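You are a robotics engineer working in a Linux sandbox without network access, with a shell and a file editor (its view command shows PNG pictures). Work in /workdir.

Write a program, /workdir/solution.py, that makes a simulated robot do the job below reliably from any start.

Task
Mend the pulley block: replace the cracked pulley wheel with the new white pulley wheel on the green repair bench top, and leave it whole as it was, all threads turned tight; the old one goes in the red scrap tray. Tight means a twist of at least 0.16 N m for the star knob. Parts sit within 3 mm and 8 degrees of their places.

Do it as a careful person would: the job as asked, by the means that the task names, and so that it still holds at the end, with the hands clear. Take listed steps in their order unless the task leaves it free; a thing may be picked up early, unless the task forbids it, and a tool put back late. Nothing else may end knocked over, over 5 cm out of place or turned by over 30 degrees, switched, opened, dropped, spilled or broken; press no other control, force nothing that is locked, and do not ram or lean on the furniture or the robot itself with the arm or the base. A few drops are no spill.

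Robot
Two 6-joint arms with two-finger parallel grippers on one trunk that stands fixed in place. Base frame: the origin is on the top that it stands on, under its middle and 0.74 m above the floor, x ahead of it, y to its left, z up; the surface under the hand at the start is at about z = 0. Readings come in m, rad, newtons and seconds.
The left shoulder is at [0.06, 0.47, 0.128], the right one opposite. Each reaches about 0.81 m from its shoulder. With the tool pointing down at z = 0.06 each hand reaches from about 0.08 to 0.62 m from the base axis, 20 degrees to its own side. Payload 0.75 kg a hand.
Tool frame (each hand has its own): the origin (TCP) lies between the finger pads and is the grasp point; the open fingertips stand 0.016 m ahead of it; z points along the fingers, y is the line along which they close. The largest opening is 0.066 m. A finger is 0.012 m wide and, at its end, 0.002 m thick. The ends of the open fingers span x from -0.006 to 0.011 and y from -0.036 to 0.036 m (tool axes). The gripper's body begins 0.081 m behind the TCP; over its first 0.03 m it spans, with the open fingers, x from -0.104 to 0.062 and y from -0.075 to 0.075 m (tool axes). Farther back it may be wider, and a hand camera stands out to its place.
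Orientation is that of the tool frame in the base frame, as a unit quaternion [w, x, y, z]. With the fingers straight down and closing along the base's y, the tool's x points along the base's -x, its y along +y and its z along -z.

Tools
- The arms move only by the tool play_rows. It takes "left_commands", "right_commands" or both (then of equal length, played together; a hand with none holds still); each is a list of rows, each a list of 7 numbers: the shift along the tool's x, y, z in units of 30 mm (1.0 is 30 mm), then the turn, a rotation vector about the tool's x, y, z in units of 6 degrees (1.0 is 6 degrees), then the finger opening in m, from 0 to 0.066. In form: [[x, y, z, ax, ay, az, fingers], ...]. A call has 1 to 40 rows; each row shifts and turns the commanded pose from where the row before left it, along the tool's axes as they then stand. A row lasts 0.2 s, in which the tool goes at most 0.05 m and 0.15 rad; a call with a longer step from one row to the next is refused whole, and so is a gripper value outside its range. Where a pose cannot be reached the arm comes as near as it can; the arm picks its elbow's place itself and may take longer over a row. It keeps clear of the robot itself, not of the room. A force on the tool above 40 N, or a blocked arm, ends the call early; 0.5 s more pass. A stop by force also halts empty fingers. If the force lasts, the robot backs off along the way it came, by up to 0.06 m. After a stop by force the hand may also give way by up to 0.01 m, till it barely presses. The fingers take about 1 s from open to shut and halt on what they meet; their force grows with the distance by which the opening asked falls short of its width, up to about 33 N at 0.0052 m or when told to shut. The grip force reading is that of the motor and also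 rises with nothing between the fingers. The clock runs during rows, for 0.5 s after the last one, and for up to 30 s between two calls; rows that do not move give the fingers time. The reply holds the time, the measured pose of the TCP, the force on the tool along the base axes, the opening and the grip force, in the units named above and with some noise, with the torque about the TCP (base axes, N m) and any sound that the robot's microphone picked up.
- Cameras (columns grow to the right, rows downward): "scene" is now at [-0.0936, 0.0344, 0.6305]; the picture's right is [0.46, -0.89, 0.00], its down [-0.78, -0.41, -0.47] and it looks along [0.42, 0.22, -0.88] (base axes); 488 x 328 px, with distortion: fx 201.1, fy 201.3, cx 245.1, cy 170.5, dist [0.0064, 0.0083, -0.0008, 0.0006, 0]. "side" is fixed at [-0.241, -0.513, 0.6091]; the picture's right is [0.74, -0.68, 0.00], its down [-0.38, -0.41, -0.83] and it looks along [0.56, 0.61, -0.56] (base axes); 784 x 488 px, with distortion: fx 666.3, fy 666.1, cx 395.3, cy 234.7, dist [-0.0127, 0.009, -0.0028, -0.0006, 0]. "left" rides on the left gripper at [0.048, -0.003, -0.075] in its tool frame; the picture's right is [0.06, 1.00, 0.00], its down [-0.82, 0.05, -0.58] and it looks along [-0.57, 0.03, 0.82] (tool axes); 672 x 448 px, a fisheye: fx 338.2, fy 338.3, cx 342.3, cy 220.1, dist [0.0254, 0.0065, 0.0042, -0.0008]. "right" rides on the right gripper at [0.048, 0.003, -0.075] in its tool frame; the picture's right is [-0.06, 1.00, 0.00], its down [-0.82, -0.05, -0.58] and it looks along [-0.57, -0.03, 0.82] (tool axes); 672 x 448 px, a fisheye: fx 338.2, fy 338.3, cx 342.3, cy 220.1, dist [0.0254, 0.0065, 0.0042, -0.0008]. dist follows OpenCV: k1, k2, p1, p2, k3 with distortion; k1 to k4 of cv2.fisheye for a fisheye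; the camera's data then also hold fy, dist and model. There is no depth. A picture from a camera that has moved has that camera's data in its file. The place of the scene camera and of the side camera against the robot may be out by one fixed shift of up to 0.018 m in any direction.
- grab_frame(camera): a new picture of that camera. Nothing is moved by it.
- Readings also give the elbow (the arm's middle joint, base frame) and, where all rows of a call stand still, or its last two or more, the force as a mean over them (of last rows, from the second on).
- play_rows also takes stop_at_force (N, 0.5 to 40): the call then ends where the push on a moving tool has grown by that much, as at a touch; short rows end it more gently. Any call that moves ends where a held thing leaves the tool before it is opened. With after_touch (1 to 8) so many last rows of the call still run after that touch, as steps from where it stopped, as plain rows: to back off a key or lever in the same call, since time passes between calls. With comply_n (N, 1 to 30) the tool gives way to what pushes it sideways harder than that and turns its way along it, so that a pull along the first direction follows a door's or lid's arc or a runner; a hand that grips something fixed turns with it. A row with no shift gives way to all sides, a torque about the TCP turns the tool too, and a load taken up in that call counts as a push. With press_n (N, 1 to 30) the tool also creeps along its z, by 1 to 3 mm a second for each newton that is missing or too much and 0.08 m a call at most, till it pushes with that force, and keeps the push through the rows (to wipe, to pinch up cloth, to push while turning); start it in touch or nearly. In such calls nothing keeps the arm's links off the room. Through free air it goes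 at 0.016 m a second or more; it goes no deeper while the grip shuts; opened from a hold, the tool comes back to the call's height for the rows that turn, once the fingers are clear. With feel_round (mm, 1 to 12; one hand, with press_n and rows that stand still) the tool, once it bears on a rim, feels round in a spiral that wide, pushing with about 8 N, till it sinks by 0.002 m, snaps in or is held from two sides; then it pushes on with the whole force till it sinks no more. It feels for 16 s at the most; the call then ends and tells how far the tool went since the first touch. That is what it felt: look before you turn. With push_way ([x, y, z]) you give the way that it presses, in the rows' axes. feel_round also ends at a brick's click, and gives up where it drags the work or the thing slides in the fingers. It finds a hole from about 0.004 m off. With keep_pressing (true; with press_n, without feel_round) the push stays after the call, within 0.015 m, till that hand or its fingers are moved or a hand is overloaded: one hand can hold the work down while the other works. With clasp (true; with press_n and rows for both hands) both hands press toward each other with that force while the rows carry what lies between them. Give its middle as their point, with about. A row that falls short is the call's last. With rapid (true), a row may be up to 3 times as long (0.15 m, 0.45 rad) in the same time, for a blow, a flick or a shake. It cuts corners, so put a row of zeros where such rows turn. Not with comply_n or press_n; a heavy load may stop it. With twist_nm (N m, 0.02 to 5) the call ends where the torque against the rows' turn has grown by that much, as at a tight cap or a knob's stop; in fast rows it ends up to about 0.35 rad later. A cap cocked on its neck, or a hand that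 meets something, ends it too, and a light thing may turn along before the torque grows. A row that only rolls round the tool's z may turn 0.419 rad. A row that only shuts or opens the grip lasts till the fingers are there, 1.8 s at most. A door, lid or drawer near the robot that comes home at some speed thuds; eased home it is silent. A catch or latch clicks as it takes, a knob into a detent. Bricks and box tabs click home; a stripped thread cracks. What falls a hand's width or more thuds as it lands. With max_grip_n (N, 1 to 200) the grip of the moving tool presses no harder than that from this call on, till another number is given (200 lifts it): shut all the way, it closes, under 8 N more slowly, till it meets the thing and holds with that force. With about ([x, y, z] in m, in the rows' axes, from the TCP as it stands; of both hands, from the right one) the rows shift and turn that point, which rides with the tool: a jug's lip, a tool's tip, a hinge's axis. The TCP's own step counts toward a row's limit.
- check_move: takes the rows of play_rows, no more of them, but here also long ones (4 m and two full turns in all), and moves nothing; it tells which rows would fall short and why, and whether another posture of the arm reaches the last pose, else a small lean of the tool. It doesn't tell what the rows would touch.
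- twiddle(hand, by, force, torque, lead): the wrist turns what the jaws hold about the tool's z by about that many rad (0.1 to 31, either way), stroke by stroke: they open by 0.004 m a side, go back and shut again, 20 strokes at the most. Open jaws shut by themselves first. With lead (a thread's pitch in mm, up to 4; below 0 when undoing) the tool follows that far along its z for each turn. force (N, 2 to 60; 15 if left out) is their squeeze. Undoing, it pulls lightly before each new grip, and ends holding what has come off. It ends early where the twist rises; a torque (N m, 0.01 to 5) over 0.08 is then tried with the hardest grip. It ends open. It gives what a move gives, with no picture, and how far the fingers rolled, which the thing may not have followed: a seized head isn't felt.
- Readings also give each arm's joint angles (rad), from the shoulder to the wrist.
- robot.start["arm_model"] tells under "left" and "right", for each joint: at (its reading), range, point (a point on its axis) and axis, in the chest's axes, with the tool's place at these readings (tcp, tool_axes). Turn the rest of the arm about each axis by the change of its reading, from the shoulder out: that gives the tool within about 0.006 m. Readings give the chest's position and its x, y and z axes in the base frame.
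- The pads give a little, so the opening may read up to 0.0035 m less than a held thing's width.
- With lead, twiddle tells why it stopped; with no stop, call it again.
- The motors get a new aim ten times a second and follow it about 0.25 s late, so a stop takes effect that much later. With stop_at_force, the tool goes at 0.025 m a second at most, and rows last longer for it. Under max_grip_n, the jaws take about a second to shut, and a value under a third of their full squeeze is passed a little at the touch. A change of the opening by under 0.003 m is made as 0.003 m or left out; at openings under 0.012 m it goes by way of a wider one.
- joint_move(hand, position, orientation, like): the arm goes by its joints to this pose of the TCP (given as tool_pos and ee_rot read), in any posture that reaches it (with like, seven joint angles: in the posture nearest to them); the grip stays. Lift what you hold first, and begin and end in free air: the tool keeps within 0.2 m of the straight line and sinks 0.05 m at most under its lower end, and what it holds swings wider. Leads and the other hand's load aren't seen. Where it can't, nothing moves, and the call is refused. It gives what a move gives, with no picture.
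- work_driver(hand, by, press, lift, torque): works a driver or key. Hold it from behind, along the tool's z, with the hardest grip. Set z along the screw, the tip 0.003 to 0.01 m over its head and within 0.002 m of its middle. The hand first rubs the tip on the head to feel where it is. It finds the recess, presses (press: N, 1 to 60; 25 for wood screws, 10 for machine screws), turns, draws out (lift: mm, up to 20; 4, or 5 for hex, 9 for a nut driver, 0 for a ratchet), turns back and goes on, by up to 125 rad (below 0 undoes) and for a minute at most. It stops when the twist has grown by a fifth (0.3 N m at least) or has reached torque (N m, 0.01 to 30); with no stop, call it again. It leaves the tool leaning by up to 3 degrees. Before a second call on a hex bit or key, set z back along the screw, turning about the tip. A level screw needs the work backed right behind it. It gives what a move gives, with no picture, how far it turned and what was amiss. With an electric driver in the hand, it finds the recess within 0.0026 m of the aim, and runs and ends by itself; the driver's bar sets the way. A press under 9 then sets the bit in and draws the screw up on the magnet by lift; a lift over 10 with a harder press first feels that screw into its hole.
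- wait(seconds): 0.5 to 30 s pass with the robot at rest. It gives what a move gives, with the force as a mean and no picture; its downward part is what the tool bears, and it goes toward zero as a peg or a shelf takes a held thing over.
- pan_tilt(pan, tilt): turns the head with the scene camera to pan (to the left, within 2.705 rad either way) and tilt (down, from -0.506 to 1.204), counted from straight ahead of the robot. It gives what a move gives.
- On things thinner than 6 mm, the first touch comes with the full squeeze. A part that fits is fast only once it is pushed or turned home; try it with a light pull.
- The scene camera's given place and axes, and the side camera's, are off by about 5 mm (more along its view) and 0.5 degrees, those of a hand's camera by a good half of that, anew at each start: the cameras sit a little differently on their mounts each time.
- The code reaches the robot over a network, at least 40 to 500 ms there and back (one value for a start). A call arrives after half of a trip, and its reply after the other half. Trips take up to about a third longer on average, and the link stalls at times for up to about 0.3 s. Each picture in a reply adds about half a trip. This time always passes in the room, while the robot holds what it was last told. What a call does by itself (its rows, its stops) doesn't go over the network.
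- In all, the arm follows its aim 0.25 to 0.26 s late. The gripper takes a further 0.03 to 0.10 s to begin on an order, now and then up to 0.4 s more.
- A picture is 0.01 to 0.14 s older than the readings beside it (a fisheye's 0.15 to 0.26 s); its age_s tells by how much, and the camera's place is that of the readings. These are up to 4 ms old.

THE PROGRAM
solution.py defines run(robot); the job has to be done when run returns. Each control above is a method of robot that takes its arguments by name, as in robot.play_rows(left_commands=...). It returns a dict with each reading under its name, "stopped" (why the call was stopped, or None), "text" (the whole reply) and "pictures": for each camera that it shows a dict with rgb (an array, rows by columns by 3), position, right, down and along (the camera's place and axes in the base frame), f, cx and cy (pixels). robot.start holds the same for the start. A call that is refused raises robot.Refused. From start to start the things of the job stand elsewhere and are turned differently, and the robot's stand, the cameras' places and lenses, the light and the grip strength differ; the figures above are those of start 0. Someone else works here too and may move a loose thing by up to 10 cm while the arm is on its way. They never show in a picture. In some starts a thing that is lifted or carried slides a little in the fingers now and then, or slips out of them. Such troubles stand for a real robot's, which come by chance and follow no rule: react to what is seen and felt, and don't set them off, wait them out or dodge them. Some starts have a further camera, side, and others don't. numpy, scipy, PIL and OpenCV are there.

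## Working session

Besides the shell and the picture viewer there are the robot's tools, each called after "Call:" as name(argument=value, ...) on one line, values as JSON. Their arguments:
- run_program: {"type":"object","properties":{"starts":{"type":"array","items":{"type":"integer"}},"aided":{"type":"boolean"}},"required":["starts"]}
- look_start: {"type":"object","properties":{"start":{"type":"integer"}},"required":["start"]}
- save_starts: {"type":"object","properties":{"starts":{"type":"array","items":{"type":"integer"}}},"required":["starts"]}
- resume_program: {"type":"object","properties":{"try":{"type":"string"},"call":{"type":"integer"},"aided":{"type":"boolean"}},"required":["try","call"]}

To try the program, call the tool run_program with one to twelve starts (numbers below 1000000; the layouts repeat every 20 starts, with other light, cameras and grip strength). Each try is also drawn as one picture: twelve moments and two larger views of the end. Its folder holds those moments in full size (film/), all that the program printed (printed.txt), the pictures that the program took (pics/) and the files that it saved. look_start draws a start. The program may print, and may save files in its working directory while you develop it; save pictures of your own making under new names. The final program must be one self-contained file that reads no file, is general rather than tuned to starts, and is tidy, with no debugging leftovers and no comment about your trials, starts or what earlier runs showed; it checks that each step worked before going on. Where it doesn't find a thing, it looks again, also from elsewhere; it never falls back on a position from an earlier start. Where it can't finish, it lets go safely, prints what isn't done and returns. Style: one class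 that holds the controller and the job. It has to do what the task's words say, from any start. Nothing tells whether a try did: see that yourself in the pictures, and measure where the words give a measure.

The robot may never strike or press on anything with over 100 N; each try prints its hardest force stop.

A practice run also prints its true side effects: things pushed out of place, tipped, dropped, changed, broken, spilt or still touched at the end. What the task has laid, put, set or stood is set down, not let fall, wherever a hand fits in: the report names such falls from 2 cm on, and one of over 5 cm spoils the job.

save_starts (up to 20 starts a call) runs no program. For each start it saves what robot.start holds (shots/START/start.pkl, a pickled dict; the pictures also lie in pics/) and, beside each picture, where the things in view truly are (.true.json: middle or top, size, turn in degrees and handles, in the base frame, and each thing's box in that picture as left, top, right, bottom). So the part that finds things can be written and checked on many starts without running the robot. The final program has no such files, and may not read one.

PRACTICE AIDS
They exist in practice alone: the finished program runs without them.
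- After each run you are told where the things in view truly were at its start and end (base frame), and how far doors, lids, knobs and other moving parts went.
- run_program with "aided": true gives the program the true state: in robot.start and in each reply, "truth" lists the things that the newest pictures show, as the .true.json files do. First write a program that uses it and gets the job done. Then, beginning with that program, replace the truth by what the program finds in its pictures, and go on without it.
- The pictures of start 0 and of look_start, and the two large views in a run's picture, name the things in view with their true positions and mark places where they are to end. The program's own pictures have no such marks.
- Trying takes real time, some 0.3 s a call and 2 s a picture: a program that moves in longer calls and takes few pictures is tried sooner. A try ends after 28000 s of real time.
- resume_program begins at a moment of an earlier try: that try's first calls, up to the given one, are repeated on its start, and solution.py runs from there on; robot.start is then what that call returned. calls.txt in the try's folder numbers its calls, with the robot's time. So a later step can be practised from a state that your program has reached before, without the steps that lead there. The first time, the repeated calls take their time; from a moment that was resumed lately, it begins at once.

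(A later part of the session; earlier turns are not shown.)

Call:
run_program(starts=[91,92,93,94,95,96,97,98,99,100], aided=true)

```text
start 91: the program ran to its end; ended at 1035 s after 547 calls; force stops 0; side effects: none; picture: runs/028_start91/film.png
truly, at the start (base frame, m): white pulley wheel middle [0.25, 0.15, 0.037], turned -90.0 degrees; white pulley wheel middle [0.132, 0.271, 0.009], turned 166.0 degrees; cover plate middle [0.25, 0.107, 0.058], turned -90.0 degrees; thick washer middle [0.25, 0.15, 0.066], turned -90.0 degrees; thick washer middle [0.25, 0.064, 0.066], turned -90.0 degrees; star knob middle [0.25, 0.15, 0.084], turned -90.0 degrees; star knob middle [0.25, 0.064, 0.084], turned -90.0 degrees; cracked pulley wheel middle [0.25, 0.065, 0.037], turned -90.0 degrees; red scrap tray top [0.303, -0.102, 0.004], turned -100.0 degrees; axle plate middle [0.25, 0.107, 0.047], turned -90.0 degrees; red scrap tray middle [0.303, -0.102, 0.016], turned -100.0 degrees; pulley leaflet middle [0.553, 0.007, 0.133], turned -104.0 degrees; valve stem middle [0.23, -0.238, 0.041], turned -90.0 degrees; tap body middle [0.318, -0.262, 0.032], turned -90.0 degrees; valve stem middle [0.23, -0.283, 0.041], turned -90.0 degrees; black gasket middle [0.23, -0.324, 0.039], turned -90.0 degrees
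truly, at the end (base frame, m): white pulley wheel middle [0.25, 0.151, 0.037], turned -91.0 degrees; white pulley wheel middle [0.249, 0.065, 0.037], turned 135.0 degrees; cover plate middle [0.25, 0.109, 0.058], turned -90.0 degrees; thick washer middle [0.251, 0.151, 0.066], turned -89.0 degrees; thick washer middle [0.25, 0.065, 0.066], turned -176.0 degrees; star knob middle [0.25, 0.151, 0.084], turned 35.0 degrees; star knob middle [0.25, 0.065, 0.084], turned 152.0 degrees; cracked pulley wheel middle [0.301, -0.104, 0.013], turned -75.0 degrees; red scrap tray top [0.303, -0.102, 0.004], turned -100.0 degrees; black gasket middle [0.23, -0.366, 0.039], turned -90.0 degrees; black gasket middle [0.23, -0.324, 0.039], turned -90.0 degrees; tap body middle [0.318, -0.342, 0.032], turned -90.0 degrees; valve stem middle [0.23, -0.283, 0.041], turned -90.0 degrees; tap body middle [0.318, -0.262, 0.032], turned -90.0 degrees; valve stem middle [0.23, -0.238, 0.041], turned -90.0 degrees; axle plate middle [0.25, 0.108, 0.047], turned -90.0 degrees
Trying again, because the cover slipped out of the fingers.
Trying again, because the spacer slipped out of the fingers.
Trying again, because the spacer slipped out of the fingers.
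Trying again, because the washer slipped out of the fingers.
Trying again, because the washer slipped out of the fingers.
Trying again, because the knob slipped out of the fingers.
DONE

start 92: the program ran to its end; ended at 1348 s after 713 calls; force stops 0; side effects: none; picture: runs/028_start92/film.png
truly, at the start (base frame, m): white pulley wheel middle [0.25, 0.1, 0.037], turned -90.0 degrees; white pulley wheel middle [0.244, 0.275, 0.009], turned -13.0 degrees; cover plate middle [0.25, 0.057, 0.058], turned -90.0 degrees; thick washer middle [0.25, 0.1, 0.066], turned -90.0 degrees; thick washer middle [0.25, 0.014, 0.066], turned -90.0 degrees; star knob middle [0.25, 0.1, 0.084], turned -90.0 degrees; star knob middle [0.25, 0.014, 0.084], turned -90.0 degrees; cracked pulley wheel middle [0.25, 0.015, 0.037], turned -90.0 degrees; red scrap tray top [0.182, -0.147, 0.004], turned -70.0 degrees; axle plate middle [0.25, 0.057, 0.047], turned -90.0 degrees; red scrap tray middle [0.182, -0.147, 0.016], turned -70.0 degrees; pulley leaflet middle [0.595, -0.051, 0.133], turned -92.0 degrees; tap body middle [0.318, -0.312, 0.032], turned -90.0 degrees; valve stem middle [0.23, -0.288, 0.041], turned -90.0 degrees; valve stem middle [0.23, -0.333, 0.041], turned -90.0 degrees; black gasket middle [0.23, -0.374, 0.039], turned -90.0 degrees
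truly, at the end (base frame, m): white pulley wheel middle [0.25, 0.1, 0.037], turned -90.0 degrees; white pulley wheel middle [0.25, 0.015, 0.037], turned -55.0 degrees; cover plate middle [0.251, 0.058, 0.058], turned -90.0 degrees; thick washer middle [0.251, 0.1, 0.066], turned -89.0 degrees; thick washer middle [0.25, 0.015, 0.066], turned -30.0 degrees; star knob middle [0.25, 0.101, 0.084], turned 31.0 degrees; star knob middle [0.25, 0.015, 0.084], turned 89.0 degrees; cracked pulley wheel middle [0.18, -0.145, 0.013], turned -117.0 degrees; red scrap tray top [0.179, -0.145, 0.004], turned -70.0 degrees; black gasket middle [0.23, -0.374, 0.039], turned -90.0 degrees; black gasket middle [0.23, -0.416, 0.039], turned -90.0 degrees; tap body middle [0.318, -0.392, 0.032], turned -90.0 degrees; valve stem middle [0.23, -0.333, 0.041], turned -90.0 degrees; tap body middle [0.318, -0.312, 0.032], turned -90.0 degrees; valve stem middle [0.23, -0.288, 0.041], turned -90.0 degrees; red scrap tray middle [0.179, -0.145, 0.016], turned -70.0 degrees
truly, parts that move: yellow welcome box lid flap turns from 90 (shut) to 0 (open) degrees: 0 at the start, 0 to 0 on the way, 0 at the end
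Trying again, because the knob slipped out of the fingers.
Trying again, because the knob slipped out of the fingers.
Trying again, because the cover slipped out of the fingers.
Trying again, because the spacer slipped out of the fingers.
Trying again, because the cracked wheel slipped out of the fingers.
Trying again, because the new wheel slipped out of the fingers.
Trying again, because the cover slipped out of the fingers.
Trying again, because the knob slipped out of the fingers.
Trying again, because the knob slipped out of the fingers.
DONE

start 93: the program ran to its end; ended at 2443 s after 1197 calls; force stops 0; side effects: none; picture: runs/028_start93/film.png
truly, at the start (base frame, m): white pulley wheel middle [0.25, 0.0, 0.037], turned -90.0 degrees; white pulley wheel middle [0.125, 0.037, 0.009], turned 129.0 degrees; cover plate middle [0.25, -0.043, 0.058], turned -90.0 degrees; thick washer middle [0.25, 0.0, 0.066], turned -90.0 degrees; thick washer middle [0.25, -0.086, 0.066], turned -90.0 degrees; star knob middle [0.25, 0.0, 0.084], turned -90.0 degrees; star knob middle [0.25, -0.086, 0.084], turned -90.0 degrees; cracked pulley wheel middle [0.25, -0.085, 0.037], turned -90.0 degrees; red scrap tray top [0.286, -0.265, 0.004], turned -80.0 degrees; axle plate middle [0.25, -0.043, 0.047], turned -90.0 degrees; tap body middle [0.318, -0.412, 0.032], turned -90.0 degrees; valve stem middle [0.23, -0.388, 0.041], turned -90.0 degrees; red scrap tray middle [0.286, -0.265, 0.016], turned -80.0 degrees; valve stem middle [0.23, -0.433, 0.041], turned -90.0 degrees; tap body middle [0.318, -0.492, 0.032], turned -90.0 degrees; black gasket middle [0.23, -0.474, 0.039], turned -90.0 degrees
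truly, at the end (base frame, m): white pulley wheel middle [0.25, 0.001, 0.037], turned -90.0 degrees; white pulley wheel middle [0.25, -0.086, 0.037], turned 180.0 degrees; cover plate middle [0.25, -0.042, 0.058], turned -90.0 degrees; thick washer middle [0.075, -0.192, 0.004], turned -91.0 degrees; thick washer middle [0.148, -0.225, 0.004], turned -136.0 degrees; star knob middle [0.161, -0.154, 0.014], turned 105.0 degrees; star knob middle [0.027, -0.219, 0.016], turned -105.0 degrees; cracked pulley wheel middle [0.286, -0.264, 0.013], turned -135.0 degrees; red scrap tray top [0.286, -0.265, 0.004], turned -80.0 degrees; tap body middle [0.318, -0.412, 0.032], turned -90.0 degrees; tap body middle [0.318, -0.492, 0.032], turned -90.0 degrees; pulley leaflet middle [0.56, -0.108, 0.133], turned -87.0 degrees; tap leaflet middle [0.579, -0.672, 0.133], turned -90.0 degrees; red scrap tray middle [0.286, -0.265, 0.016], turned -80.0 degrees; valve stem middle [0.23, -0.388, 0.041], turned -90.0 degrees; valve stem middle [0.23, -0.433, 0.041], turned -90.0 degrees
truly, parts that move: yellow welcome box lid flap turns from 90 (shut) to 0 (open) degrees: 0 at the start, 0 to 0 on the way, 0 at the end; yellow welcome box right lid wing turns from 90 (shut) to 0 (open) degrees: 0 at the start, 0 to 0 on the way, 0 at the end; yellow welcome box lid turns from 90 (shut) to 0 (open) degrees: 0 at the start, 0 to 0 on the way, 0 at the end
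Trying again, because the knob slipped out of the fingers.
Trying again, because the knob slipped out of the fingers.
Trying again, because the knob does not come to stand on the bench.
Trying again, because the new wheel slipped out of the fingers.
Trying again, because the cover slipped out of the fingers.
Trying again, because the washer is nowhere to be seen.
Trying again, because the washer is nowhere to be seen.
Trying again, because the washer is nowhere to be seen.
Trying again, because the washer is nowhere to be seen.
Trying again, because the washer is nowhere to be seen.
GAVE UP that went wrong five times

start 94: the program ran to its end; ended at 1150 s after 577 calls; force stops 0; side effects: none; picture: runs/028_start94/film.png
truly, at the start (base frame, m): white pulley wheel middle [0.25, 0.101, 0.037], turned -90.0 degrees; white pulley wheel middle [0.184, 0.261, 0.009], turned -53.0 degrees; cover plate middle [0.25, 0.058, 0.058], turned -90.0 degrees; thick washer middle [0.25, 0.101, 0.066], turned -90.0 degrees; thick washer middle [0.25, 0.015, 0.066], turned -90.0 degrees; star knob middle [0.25, 0.101, 0.084], turned -90.0 degrees; star knob middle [0.25, 0.015, 0.084], turned -90.0 degrees; cracked pulley wheel middle [0.25, 0.015, 0.037], turned -90.0 degrees; red scrap tray top [0.254, -0.143, 0.004], turned -99.0 degrees; pulley leaflet middle [0.493, -0.023, 0.133], turned -99.0 degrees; axle plate middle [0.25, 0.058, 0.047], turned -90.0 degrees; red scrap tray middle [0.254, -0.143, 0.016], turned -99.0 degrees; tap body middle [0.318, -0.312, 0.032], turned -90.0 degrees; valve stem middle [0.23, -0.287, 0.041], turned -90.0 degrees; valve stem middle [0.23, -0.332, 0.041], turned -90.0 degrees; black gasket middle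 [0.23, -0.374, 0.039], turned -90.0 degrees
truly, at the end (base frame, m): white pulley wheel middle [0.25, 0.101, 0.037], turned -90.0 degrees; white pulley wheel middle [0.25, 0.014, 0.037], turned -86.0 degrees; cover plate middle [0.25, 0.059, 0.058], turned -91.0 degrees; thick washer middle [0.251, 0.101, 0.066], turned -132.0 degrees; thick washer middle [0.25, 0.015, 0.066], turned -90.0 degrees; star knob middle [0.25, 0.101, 0.084], turned -96.0 degrees; star knob middle [0.25, 0.015, 0.084], turned 144.0 degrees; cracked pulley wheel middle [0.252, -0.143, 0.013], turned -120.0 degrees; red scrap tray top [0.254, -0.143, 0.004], turned -99.0 degrees; black gasket middle [0.23, -0.416, 0.039], turned -90.0 degrees; black gasket middle [0.23, -0.374, 0.039], turned -90.0 degrees; tap body middle [0.318, -0.392, 0.032], turned -90.0 degrees; valve stem middle [0.23, -0.332, 0.041], turned -90.0 degrees; tap body middle [0.318, -0.312, 0.032], turned -90.0 degrees; valve stem middle [0.23, -0.287, 0.041], turned -90.0 degrees; red scrap tray middle [0.254, -0.143, 0.016], turned -99.0 degrees
truly, parts that move: yellow welcome box lid flap turns from 90 (shut) to 0 (open) degrees: 0 at the start, 0 to 0 on the way, 0 at the end
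Trying again, because the knob slipped out of the fingers.
Trying again, because the knob slipped out of the fingers.
Trying again, because the washer slipped out of the fingers.
Trying again, because the spacer slipped out of the fingers.
Trying again, because the new wheel slipped out of the fingers.
Trying again, because the spacer slipped out of the fingers.
Trying again, because the knob slipped out of the fingers.
DONE

start 95: the program ran to its end; ended at 955 s after 356 calls; force stops 0; side effects: none; picture: runs/028_start95/film.png
truly, at the start (base frame, m): white pulley wheel middle [0.25, 0.0, 0.037], turned -90.0 degrees; white pulley wheel middle [0.115, 0.176, 0.009], turned 48.0 degrees; cover plate middle [0.25, -0.043, 0.058], turned -90.0 degrees; thick washer middle [0.25, 0.0, 0.066], turned -90.0 degrees; thick washer middle [0.25, -0.086, 0.066], turned -90.0 degrees; star knob middle [0.25, 0.0, 0.084], turned -90.0 degrees; star knob middle [0.25, -0.086, 0.084], turned -90.0 degrees; cracked pulley wheel middle [0.25, -0.085, 0.037], turned -90.0 degrees; red scrap tray top [0.256, -0.242, 0.004], turned -92.0 degrees; axle plate middle [0.25, -0.043, 0.047], turned -90.0 degrees; pulley leaflet middle [0.466, 0.001, 0.133], turned -93.0 degrees; red scrap tray middle [0.256, -0.242, 0.016], turned -92.0 degrees; tap body middle [0.318, -0.412, 0.032], turned -90.0 degrees; valve stem middle [0.23, -0.388, 0.041], turned -90.0 degrees; valve stem middle [0.23, -0.433, 0.041], turned -90.0 degrees; tap body middle [0.318, -0.492, 0.032], turned -90.0 degrees
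truly, at the end (base frame, m): brass spacer middle [0.25, 0.001, 0.05], turned -139.0 degrees; white pulley wheel middle [0.251, 0.0, 0.037], turned -139.0 degrees; white pulley wheel middle [0.115, 0.176, 0.009], turned 48.0 degrees; cover plate middle [0.201, 0.085, 0.004], turned -96.0 degrees; thick washer middle [0.174, -0.042, 0.004], turned -180.0 degrees; thick washer middle [0.16, 0.043, 0.004], turned -158.0 degrees; star knob middle [0.025, -0.144, 0.014], turned -60.0 degrees; star knob middle [0.124, 0.072, 0.014], turned 60.0 degrees; cracked pulley wheel middle [0.251, -0.086, 0.037], turned -89.0 degrees; red scrap tray top [0.256, -0.242, 0.004], turned -91.0 degrees; valve stem middle [0.23, -0.388, 0.041], turned -90.0 degrees; tap body middle [0.318, -0.412, 0.032], turned -90.0 degrees; valve stem middle [0.23, -0.433, 0.041], turned -90.0 degrees; black gasket middle [0.23, -0.474, 0.039], turned -90.0 degrees; axle plate middle [0.25, -0.043, 0.047], turned -90.0 degrees; tap body middle [0.318, -0.492, 0.032], turned -90.0 degrees
truly, parts that move: yellow welcome box lid flap turns from 90 (shut) to 0 (open) degrees: 0 at the start, 0 to 0 on the way, 0 at the end; yellow welcome box right lid wing turns from 90 (shut) to 0 (open) degrees: 0 at the start, 0 to 0 on the way, 0 at the end; yellow welcome box lid turns from 90 (shut) to 0 (open) degrees: 0 at the start, 0 to 0 on the way, 0 at the end; yellow welcome box left lid wing turns from 90 (shut) to 0 (open) degrees: 0 at the start, 0 to 0 on the way, 0 at the end
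Trying again, because the knob slipped out of the fingers.
Trying again, because the knob slipped out of the fingers.
Trying again, because the cover slipped out of the fingers.
Trying again, because the cover does not come to stand on the bench.
Trying again, because the cover slipped out of the fingers.
Trying again, because the cover does not stay in one place.
Trying again, because the cover does not stay in one place.
GAVE UP that went wrong five times

start 96: the program ran to its end; ended at 1605 s after 727 calls; force stops 0; side effects: none; picture: runs/028_start96/film.png
truly, at the start (base frame, m): white pulley wheel middle [0.25, 0.101, 0.037], turned -90.0 degrees; white pulley wheel middle [0.168, 0.225, 0.009], turned -134.0 degrees; cover plate middle [0.25, 0.058, 0.058], turned -90.0 degrees; thick washer middle [0.25, 0.101, 0.066], turned -90.0 degrees; thick washer middle [0.25, 0.015, 0.066], turned -90.0 degrees; star knob middle [0.25, 0.101, 0.084], turned -90.0 degrees; star knob middle [0.25, 0.015, 0.084], turned -90.0 degrees; cracked pulley wheel middle [0.25, 0.015, 0.037], turned -90.0 degrees; red scrap tray top [0.212, -0.183, 0.004], turned -81.0 degrees; pulley leaflet middle [0.482, 0.024, 0.133], turned -83.0 degrees; axle plate middle [0.25, 0.058, 0.047], turned -90.0 degrees; red scrap tray middle [0.212, -0.183, 0.016], turned -81.0 degrees; valve stem middle [0.23, -0.287, 0.041], turned -90.0 degrees; tap body middle [0.318, -0.312, 0.032], turned -90.0 degrees; valve stem middle [0.23, -0.332, 0.041], turned -90.0 degrees; black gasket middle [0.23, -0.374, 0.039], turned -90.0 degrees
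truly, at the end (base frame, m): white pulley wheel middle [0.251, 0.101, 0.037], turned -90.0 degrees; white pulley wheel middle [0.249, 0.015, 0.037], turned 153.0 degrees; cover plate middle [0.25, 0.058, 0.058], turned -91.0 degrees; thick washer middle [0.251, 0.101, 0.066], turned -105.0 degrees; thick washer middle [0.25, 0.015, 0.066], turned 59.0 degrees; star knob middle [0.25, 0.101, 0.084], turned -23.0 degrees; star knob middle [0.25, 0.015, 0.084], turned -86.0 degrees; cracked pulley wheel middle [0.211, -0.183, 0.013], turned -70.0 degrees; red scrap tray top [0.212, -0.183, 0.004], turned -81.0 degrees; black gasket middle [0.23, -0.374, 0.039], turned -90.0 degrees; black gasket middle [0.23, -0.416, 0.039], turned -90.0 degrees; tap body middle [0.318, -0.392, 0.032], turned -90.0 degrees; valve stem middle [0.23, -0.332, 0.041], turned -90.0 degrees; tap body middle [0.318, -0.312, 0.032], turned -90.0 degrees; valve stem middle [0.23, -0.287, 0.041], turned -90.0 degrees; red scrap tray middle [0.212, -0.183, 0.016], turned -81.0 degrees
truly, parts that move: yellow welcome box lid flap turns from 90 (shut) to 0 (open) degrees: 0 at the start, 0 to 0 on the way, 0 at the end
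Trying again, because the knob slipped out of the fingers.
Trying again, because the knob slipped out of the fingers.
Trying again, because the fingers did not close on the washer.
Trying again, because the washer slipped out of the fingers.
Trying again, because the cover slipped out of the fingers.
Trying again, because the cracked wheel slipped out of the fingers.
Trying again, because the new wheel slipped out of the fingers.
Trying again, because the spacer slipped out of the fingers.
Trying again, because the cover slipped out of the fingers.
Trying again, because the washer slipped out of the fingers.
DONE

start 97: the program ran to its end; ended at 1137 s after 494 calls; force stops 0; side effects: none; picture: runs/028_start97/film.png
truly, at the start (base frame, m): white pulley wheel middle [0.25, 0.1, 0.037], turned -90.0 degrees; white pulley wheel middle [0.251, 0.299, 0.009], turned -77.0 degrees; cover plate middle [0.25, 0.057, 0.058], turned -90.0 degrees; thick washer middle [0.25, 0.1, 0.066], turned -90.0 degrees; thick washer middle [0.25, 0.014, 0.066], turned -90.0 degrees; star knob middle [0.25, 0.1, 0.084], turned -90.0 degrees; star knob middle [0.25, 0.014, 0.084], turned -90.0 degrees; cracked pulley wheel middle [0.25, 0.015, 0.037], turned -90.0 degrees; red scrap tray top [0.303, -0.159, 0.004], turned -113.0 degrees; red scrap tray middle [0.303, -0.159, 0.016], turned -113.0 degrees; pulley leaflet middle [0.546, -0.081, 0.133], turned -91.0 degrees; axle plate middle [0.25, 0.057, 0.047], turned -90.0 degrees; tap body middle [0.318, -0.312, 0.032], turned -90.0 degrees; valve stem middle [0.23, -0.288, 0.041], turned -90.0 degrees; valve stem middle [0.23, -0.333, 0.041], turned -90.0 degrees; black gasket middle [0.23, -0.374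, 0.039], turned -90.0 degrees
truly, at the end (base frame, m): white pulley wheel middle [0.251, 0.101, 0.037], turned -90.0 degrees; white pulley wheel middle [0.25, 0.015, 0.037], turned -123.0 degrees; cover plate middle [0.25, 0.057, 0.058], turned -91.0 degrees; thick washer middle [0.251, 0.1, 0.066], turned -121.0 degrees; thick washer middle [0.25, 0.015, 0.066], turned -167.0 degrees; star knob middle [0.25, 0.101, 0.084], turned 154.0 degrees; star knob middle [0.25, 0.015, 0.084], turned 151.0 degrees; cracked pulley wheel middle [0.303, -0.161, 0.013], turned -120.0 degrees; red scrap tray top [0.303, -0.159, 0.004], turned -113.0 degrees; black gasket middle [0.23, -0.374, 0.039], turned -90.0 degrees; black gasket middle [0.23, -0.416, 0.039], turned -90.0 degrees; tap body middle [0.318, -0.392, 0.032], turned -90.0 degrees; valve stem middle [0.23, -0.333, 0.041], turned -90.0 degrees; tap body middle [0.318, -0.312, 0.032], turned -90.0 degrees; valve stem middle [0.23, -0.288, 0.041], turned -90.0 degrees; red scrap tray middle [0.303, -0.159, 0.016], turned -113.0 degrees
truly, parts that move: yellow welcome box lid flap turns from 90 (shut) to 0 (open) degrees: 0 at the start, 0 to 0 on the way, 0 at the end
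Trying again, because the cover slipped out of the fingers.
Trying again, because the cover slipped out of the fingers.
Trying again, because the washer slipped out of the fingers.
Trying again, because the knob slipped out of the fingers.
DONE

start 98: the program ran to its end; ended at 977 s after 509 calls; force stops 0; side effects: none; picture: runs/028_start98/film.png
truly, at the start (base frame, m): white pulley wheel middle [0.25, 0.101, 0.037], turned -90.0 degrees; white pulley wheel middle [0.151, 0.051, 0.009], turned 104.0 degrees; cover plate middle [0.25, 0.058, 0.058], turned -90.0 degrees; thick washer middle [0.25, 0.101, 0.066], turned -90.0 degrees; thick washer middle [0.25, 0.015, 0.066], turned -90.0 degrees; star knob middle [0.25, 0.101, 0.084], turned -90.0 degrees; star knob middle [0.25, 0.015, 0.084], turned -90.0 degrees; cracked pulley wheel middle [0.25, 0.015, 0.037], turned -90.0 degrees; red scrap tray top [0.163, -0.184, 0.004], turned -76.0 degrees; axle plate middle [0.25, 0.058, 0.047], turned -90.0 degrees; red scrap tray middle [0.163, -0.184, 0.016], turned -76.0 degrees; valve stem middle [0.23, -0.287, 0.041], turned -90.0 degrees; pulley leaflet middle [0.584, 0.182, 0.133], turned -90.0 degrees; tap body middle [0.318, -0.312, 0.032], turned -90.0 degrees; valve stem middle [0.23, -0.332, 0.041], turned -90.0 degrees; black gasket middle [0.23, -0.374, 0.039], turned -90.0 degrees
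truly, at the end (base frame, m): white pulley wheel middle [0.25, 0.101, 0.037], turned -90.0 degrees; white pulley wheel middle [0.249, 0.015, 0.037], turned 16.0 degrees; cover plate middle [0.25, 0.058, 0.058], turned -90.0 degrees; thick washer middle [0.251, 0.101, 0.066], turned -115.0 degrees; thick washer middle [0.25, 0.015, 0.066], turned 28.0 degrees; star knob middle [0.25, 0.101, 0.084], turned 95.0 degrees; star knob middle [0.25, 0.015, 0.084], turned 149.0 degrees; cracked pulley wheel middle [0.163, -0.184, 0.013], turned -105.0 degrees; red scrap tray top [0.163, -0.184, 0.004], turned -76.0 degrees; black gasket middle [0.23, -0.374, 0.039], turned -90.0 degrees; black gasket middle [0.23, -0.416, 0.039], turned -90.0 degrees; tap body middle [0.318, -0.392, 0.032], turned -90.0 degrees; valve stem middle [0.23, -0.332, 0.041], turned -90.0 degrees; tap body middle [0.318, -0.312, 0.032], turned -90.0 degrees; valve stem middle [0.23, -0.287, 0.041], turned -90.0 degrees; red scrap tray middle [0.163, -0.184, 0.016], turned -76.0 degrees
Trying again, because the knob slipped out of the fingers.
Trying again, because the washer slipped out of the fingers.
Trying again, because the spacer slipped out of the fingers.
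Trying again, because the new wheel slipped out of the fingers.
Trying again, because the washer slipped out of the fingers.
DONE

start 99: the program ran to its end; ended at 1278 s after 548 calls; force stops 0; side effects: none; picture: runs/028_start99/film.png
truly, at the start (base frame, m): white pulley wheel middle [0.25, 0.15, 0.037], turned -90.0 degrees; white pulley wheel middle [0.336, 0.299, 0.009], turned -7.0 degrees; cover plate middle [0.25, 0.107, 0.058], turned -90.0 degrees; thick washer middle [0.25, 0.15, 0.066], turned -90.0 degrees; thick washer middle [0.25, 0.064, 0.066], turned -90.0 degrees; star knob middle [0.25, 0.15, 0.084], turned -90.0 degrees; star knob middle [0.25, 0.064, 0.084], turned -90.0 degrees; cracked pulley wheel middle [0.25, 0.065, 0.037], turned -90.0 degrees; red scrap tray top [0.132, -0.128, 0.004], turned -80.0 degrees; pulley leaflet middle [0.554, 0.015, 0.133], turned -84.0 degrees; tap body middle [0.318, -0.262, 0.032], turned -90.0 degrees; axle plate middle [0.25, 0.107, 0.047], turned -90.0 degrees; valve stem middle [0.23, -0.238, 0.041], turned -90.0 degrees; red scrap tray middle [0.132, -0.128, 0.016], turned -80.0 degrees; valve stem middle [0.23, -0.283, 0.041], turned -90.0 degrees; tap body middle [0.318, -0.342, 0.032], turned -90.0 degrees
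truly, at the end (base frame, m): white pulley wheel middle [0.25, 0.15, 0.037], turned -90.0 degrees; white pulley wheel middle [0.336, 0.299, 0.009], turned -7.0 degrees; cover plate middle [0.25, 0.107, 0.058], turned -90.0 degrees; thick washer middle [0.134, -0.051, 0.013], turned -96.0 degrees; thick washer middle [0.219, 0.281, 0.004], turned -90.0 degrees; star knob middle [0.16, 0.231, 0.014], turned 15.0 degrees; star knob middle [0.086, 0.266, 0.014], turned -30.0 degrees; cracked pulley wheel middle [0.25, 0.064, 0.037], turned -90.0 degrees; red scrap tray top [0.132, -0.128, 0.004], turned -80.0 degrees; tap body middle [0.318, -0.262, 0.032], turned -90.0 degrees; pulley leaflet middle [0.554, 0.015, 0.133], turned -84.0 degrees; tap body middle [0.318, -0.342, 0.032], turned -90.0 degrees; valve stem middle [0.23, -0.238, 0.041], turned -90.0 degrees; valve stem middle [0.23, -0.283, 0.041], turned -90.0 degrees; black gasket middle [0.23, -0.324, 0.039], turned -90.0 degrees; axle plate middle [0.25, 0.107, 0.047], turned -90.0 degrees
truly, parts that move: yellow welcome box lid flap turns from 90 (shut) to 0 (open) degrees: 0 at the start, 0 to 0 on the way, 0 at the end
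Trying again, because the knob slipped out of the fingers.
Trying again, because the washer slipped out of the fingers.
Trying again, because the washer is nowhere to be seen.
Trying again, because the washer is nowhere to be seen.
Trying again, because the washer is nowhere to be seen.
Trying again, because the washer is nowhere to be seen.
GAVE UP that went wrong five times

start 100: the program ran to its end; ended at 1338 s after 562 calls; force stops 0; side effects: none; picture: runs/028_start100/film.png
truly, at the start (base frame, m): white pulley wheel middle [0.25, 0.101, 0.037], turned -90.0 degrees; white pulley wheel middle [0.175, 0.279, 0.009], turned 71.0 degrees; cover plate middle [0.25, 0.058, 0.058], turned -90.0 degrees; thick washer middle [0.25, 0.101, 0.066], turned -90.0 degrees; thick washer middle [0.25, 0.015, 0.066], turned -90.0 degrees; star knob middle [0.25, 0.101, 0.084], turned -90.0 degrees; star knob middle [0.25, 0.015, 0.084], turned -90.0 degrees; cracked pulley wheel middle [0.25, 0.015, 0.037], turned -90.0 degrees; red scrap tray top [0.174, -0.145, 0.004], turned -79.0 degrees; pulley leaflet middle [0.513, -0.055, 0.133], turned -86.0 degrees; red scrap tray middle [0.174, -0.145, 0.016], turned -79.0 degrees; tap body middle [0.318, -0.312, 0.032], turned -90.0 degrees; valve stem middle [0.23, -0.287, 0.041], turned -90.0 degrees; axle plate middle [0.25, 0.058, 0.047], turned -90.0 degrees; valve stem middle [0.23, -0.332, 0.041], turned -90.0 degrees; black gasket middle [0.23, -0.374, 0.039], turned -90.0 degrees
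truly, at the end (base frame, m): white pulley wheel middle [0.25, 0.101, 0.037], turned -90.0 degrees; white pulley wheel middle [0.25, 0.015, 0.037], turned 41.0 degrees; cover plate middle [0.25, 0.057, 0.058], turned 90.0 degrees; thick washer middle [0.25, 0.101, 0.066], turned 149.0 degrees; thick washer middle [0.25, 0.015, 0.066], turned -134.0 degrees; star knob middle [0.25, 0.101, 0.084], turned 90.0 degrees; star knob middle [0.25, 0.015, 0.084], turned 82.0 degrees; cracked pulley wheel middle [0.175, -0.144, 0.013], turned -105.0 degrees; red scrap tray top [0.174, -0.144, 0.004], turned -79.0 degrees; black gasket middle [0.23, -0.416, 0.039], turned -90.0 degrees; black gasket middle [0.23, -0.374, 0.039], turned -90.0 degrees; tap body middle [0.318, -0.392, 0.032], turned -90.0 degrees; valve stem middle [0.23, -0.332, 0.041], turned -90.0 degrees; tap body middle [0.318, -0.312, 0.032], turned -90.0 degrees; valve stem middle [0.23, -0.287, 0.041], turned -90.0 degrees; red scrap tray middle [0.174, -0.144, 0.016], turned -79.0 degrees
Trying again, because the washer slipped out of the fingers.
Trying again, because the cover slipped out of the fingers.
Trying again, because the cracked wheel slipped out of the fingers.
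Trying again, because the spacer slipped out of the fingers.
Trying again, because the cover slipped out of the fingers.
Trying again, because the washer slipped out of the fingers.
Trying again, because the knob slipped out of the fingers.
DONE
```

```bash
cd /workdir && ls && wc -l job.py
```

```text
__pycache__
dev
frozen
job.py
mont.py
pics
runs
shots
solution.py
start0
view
1851 job.py
```

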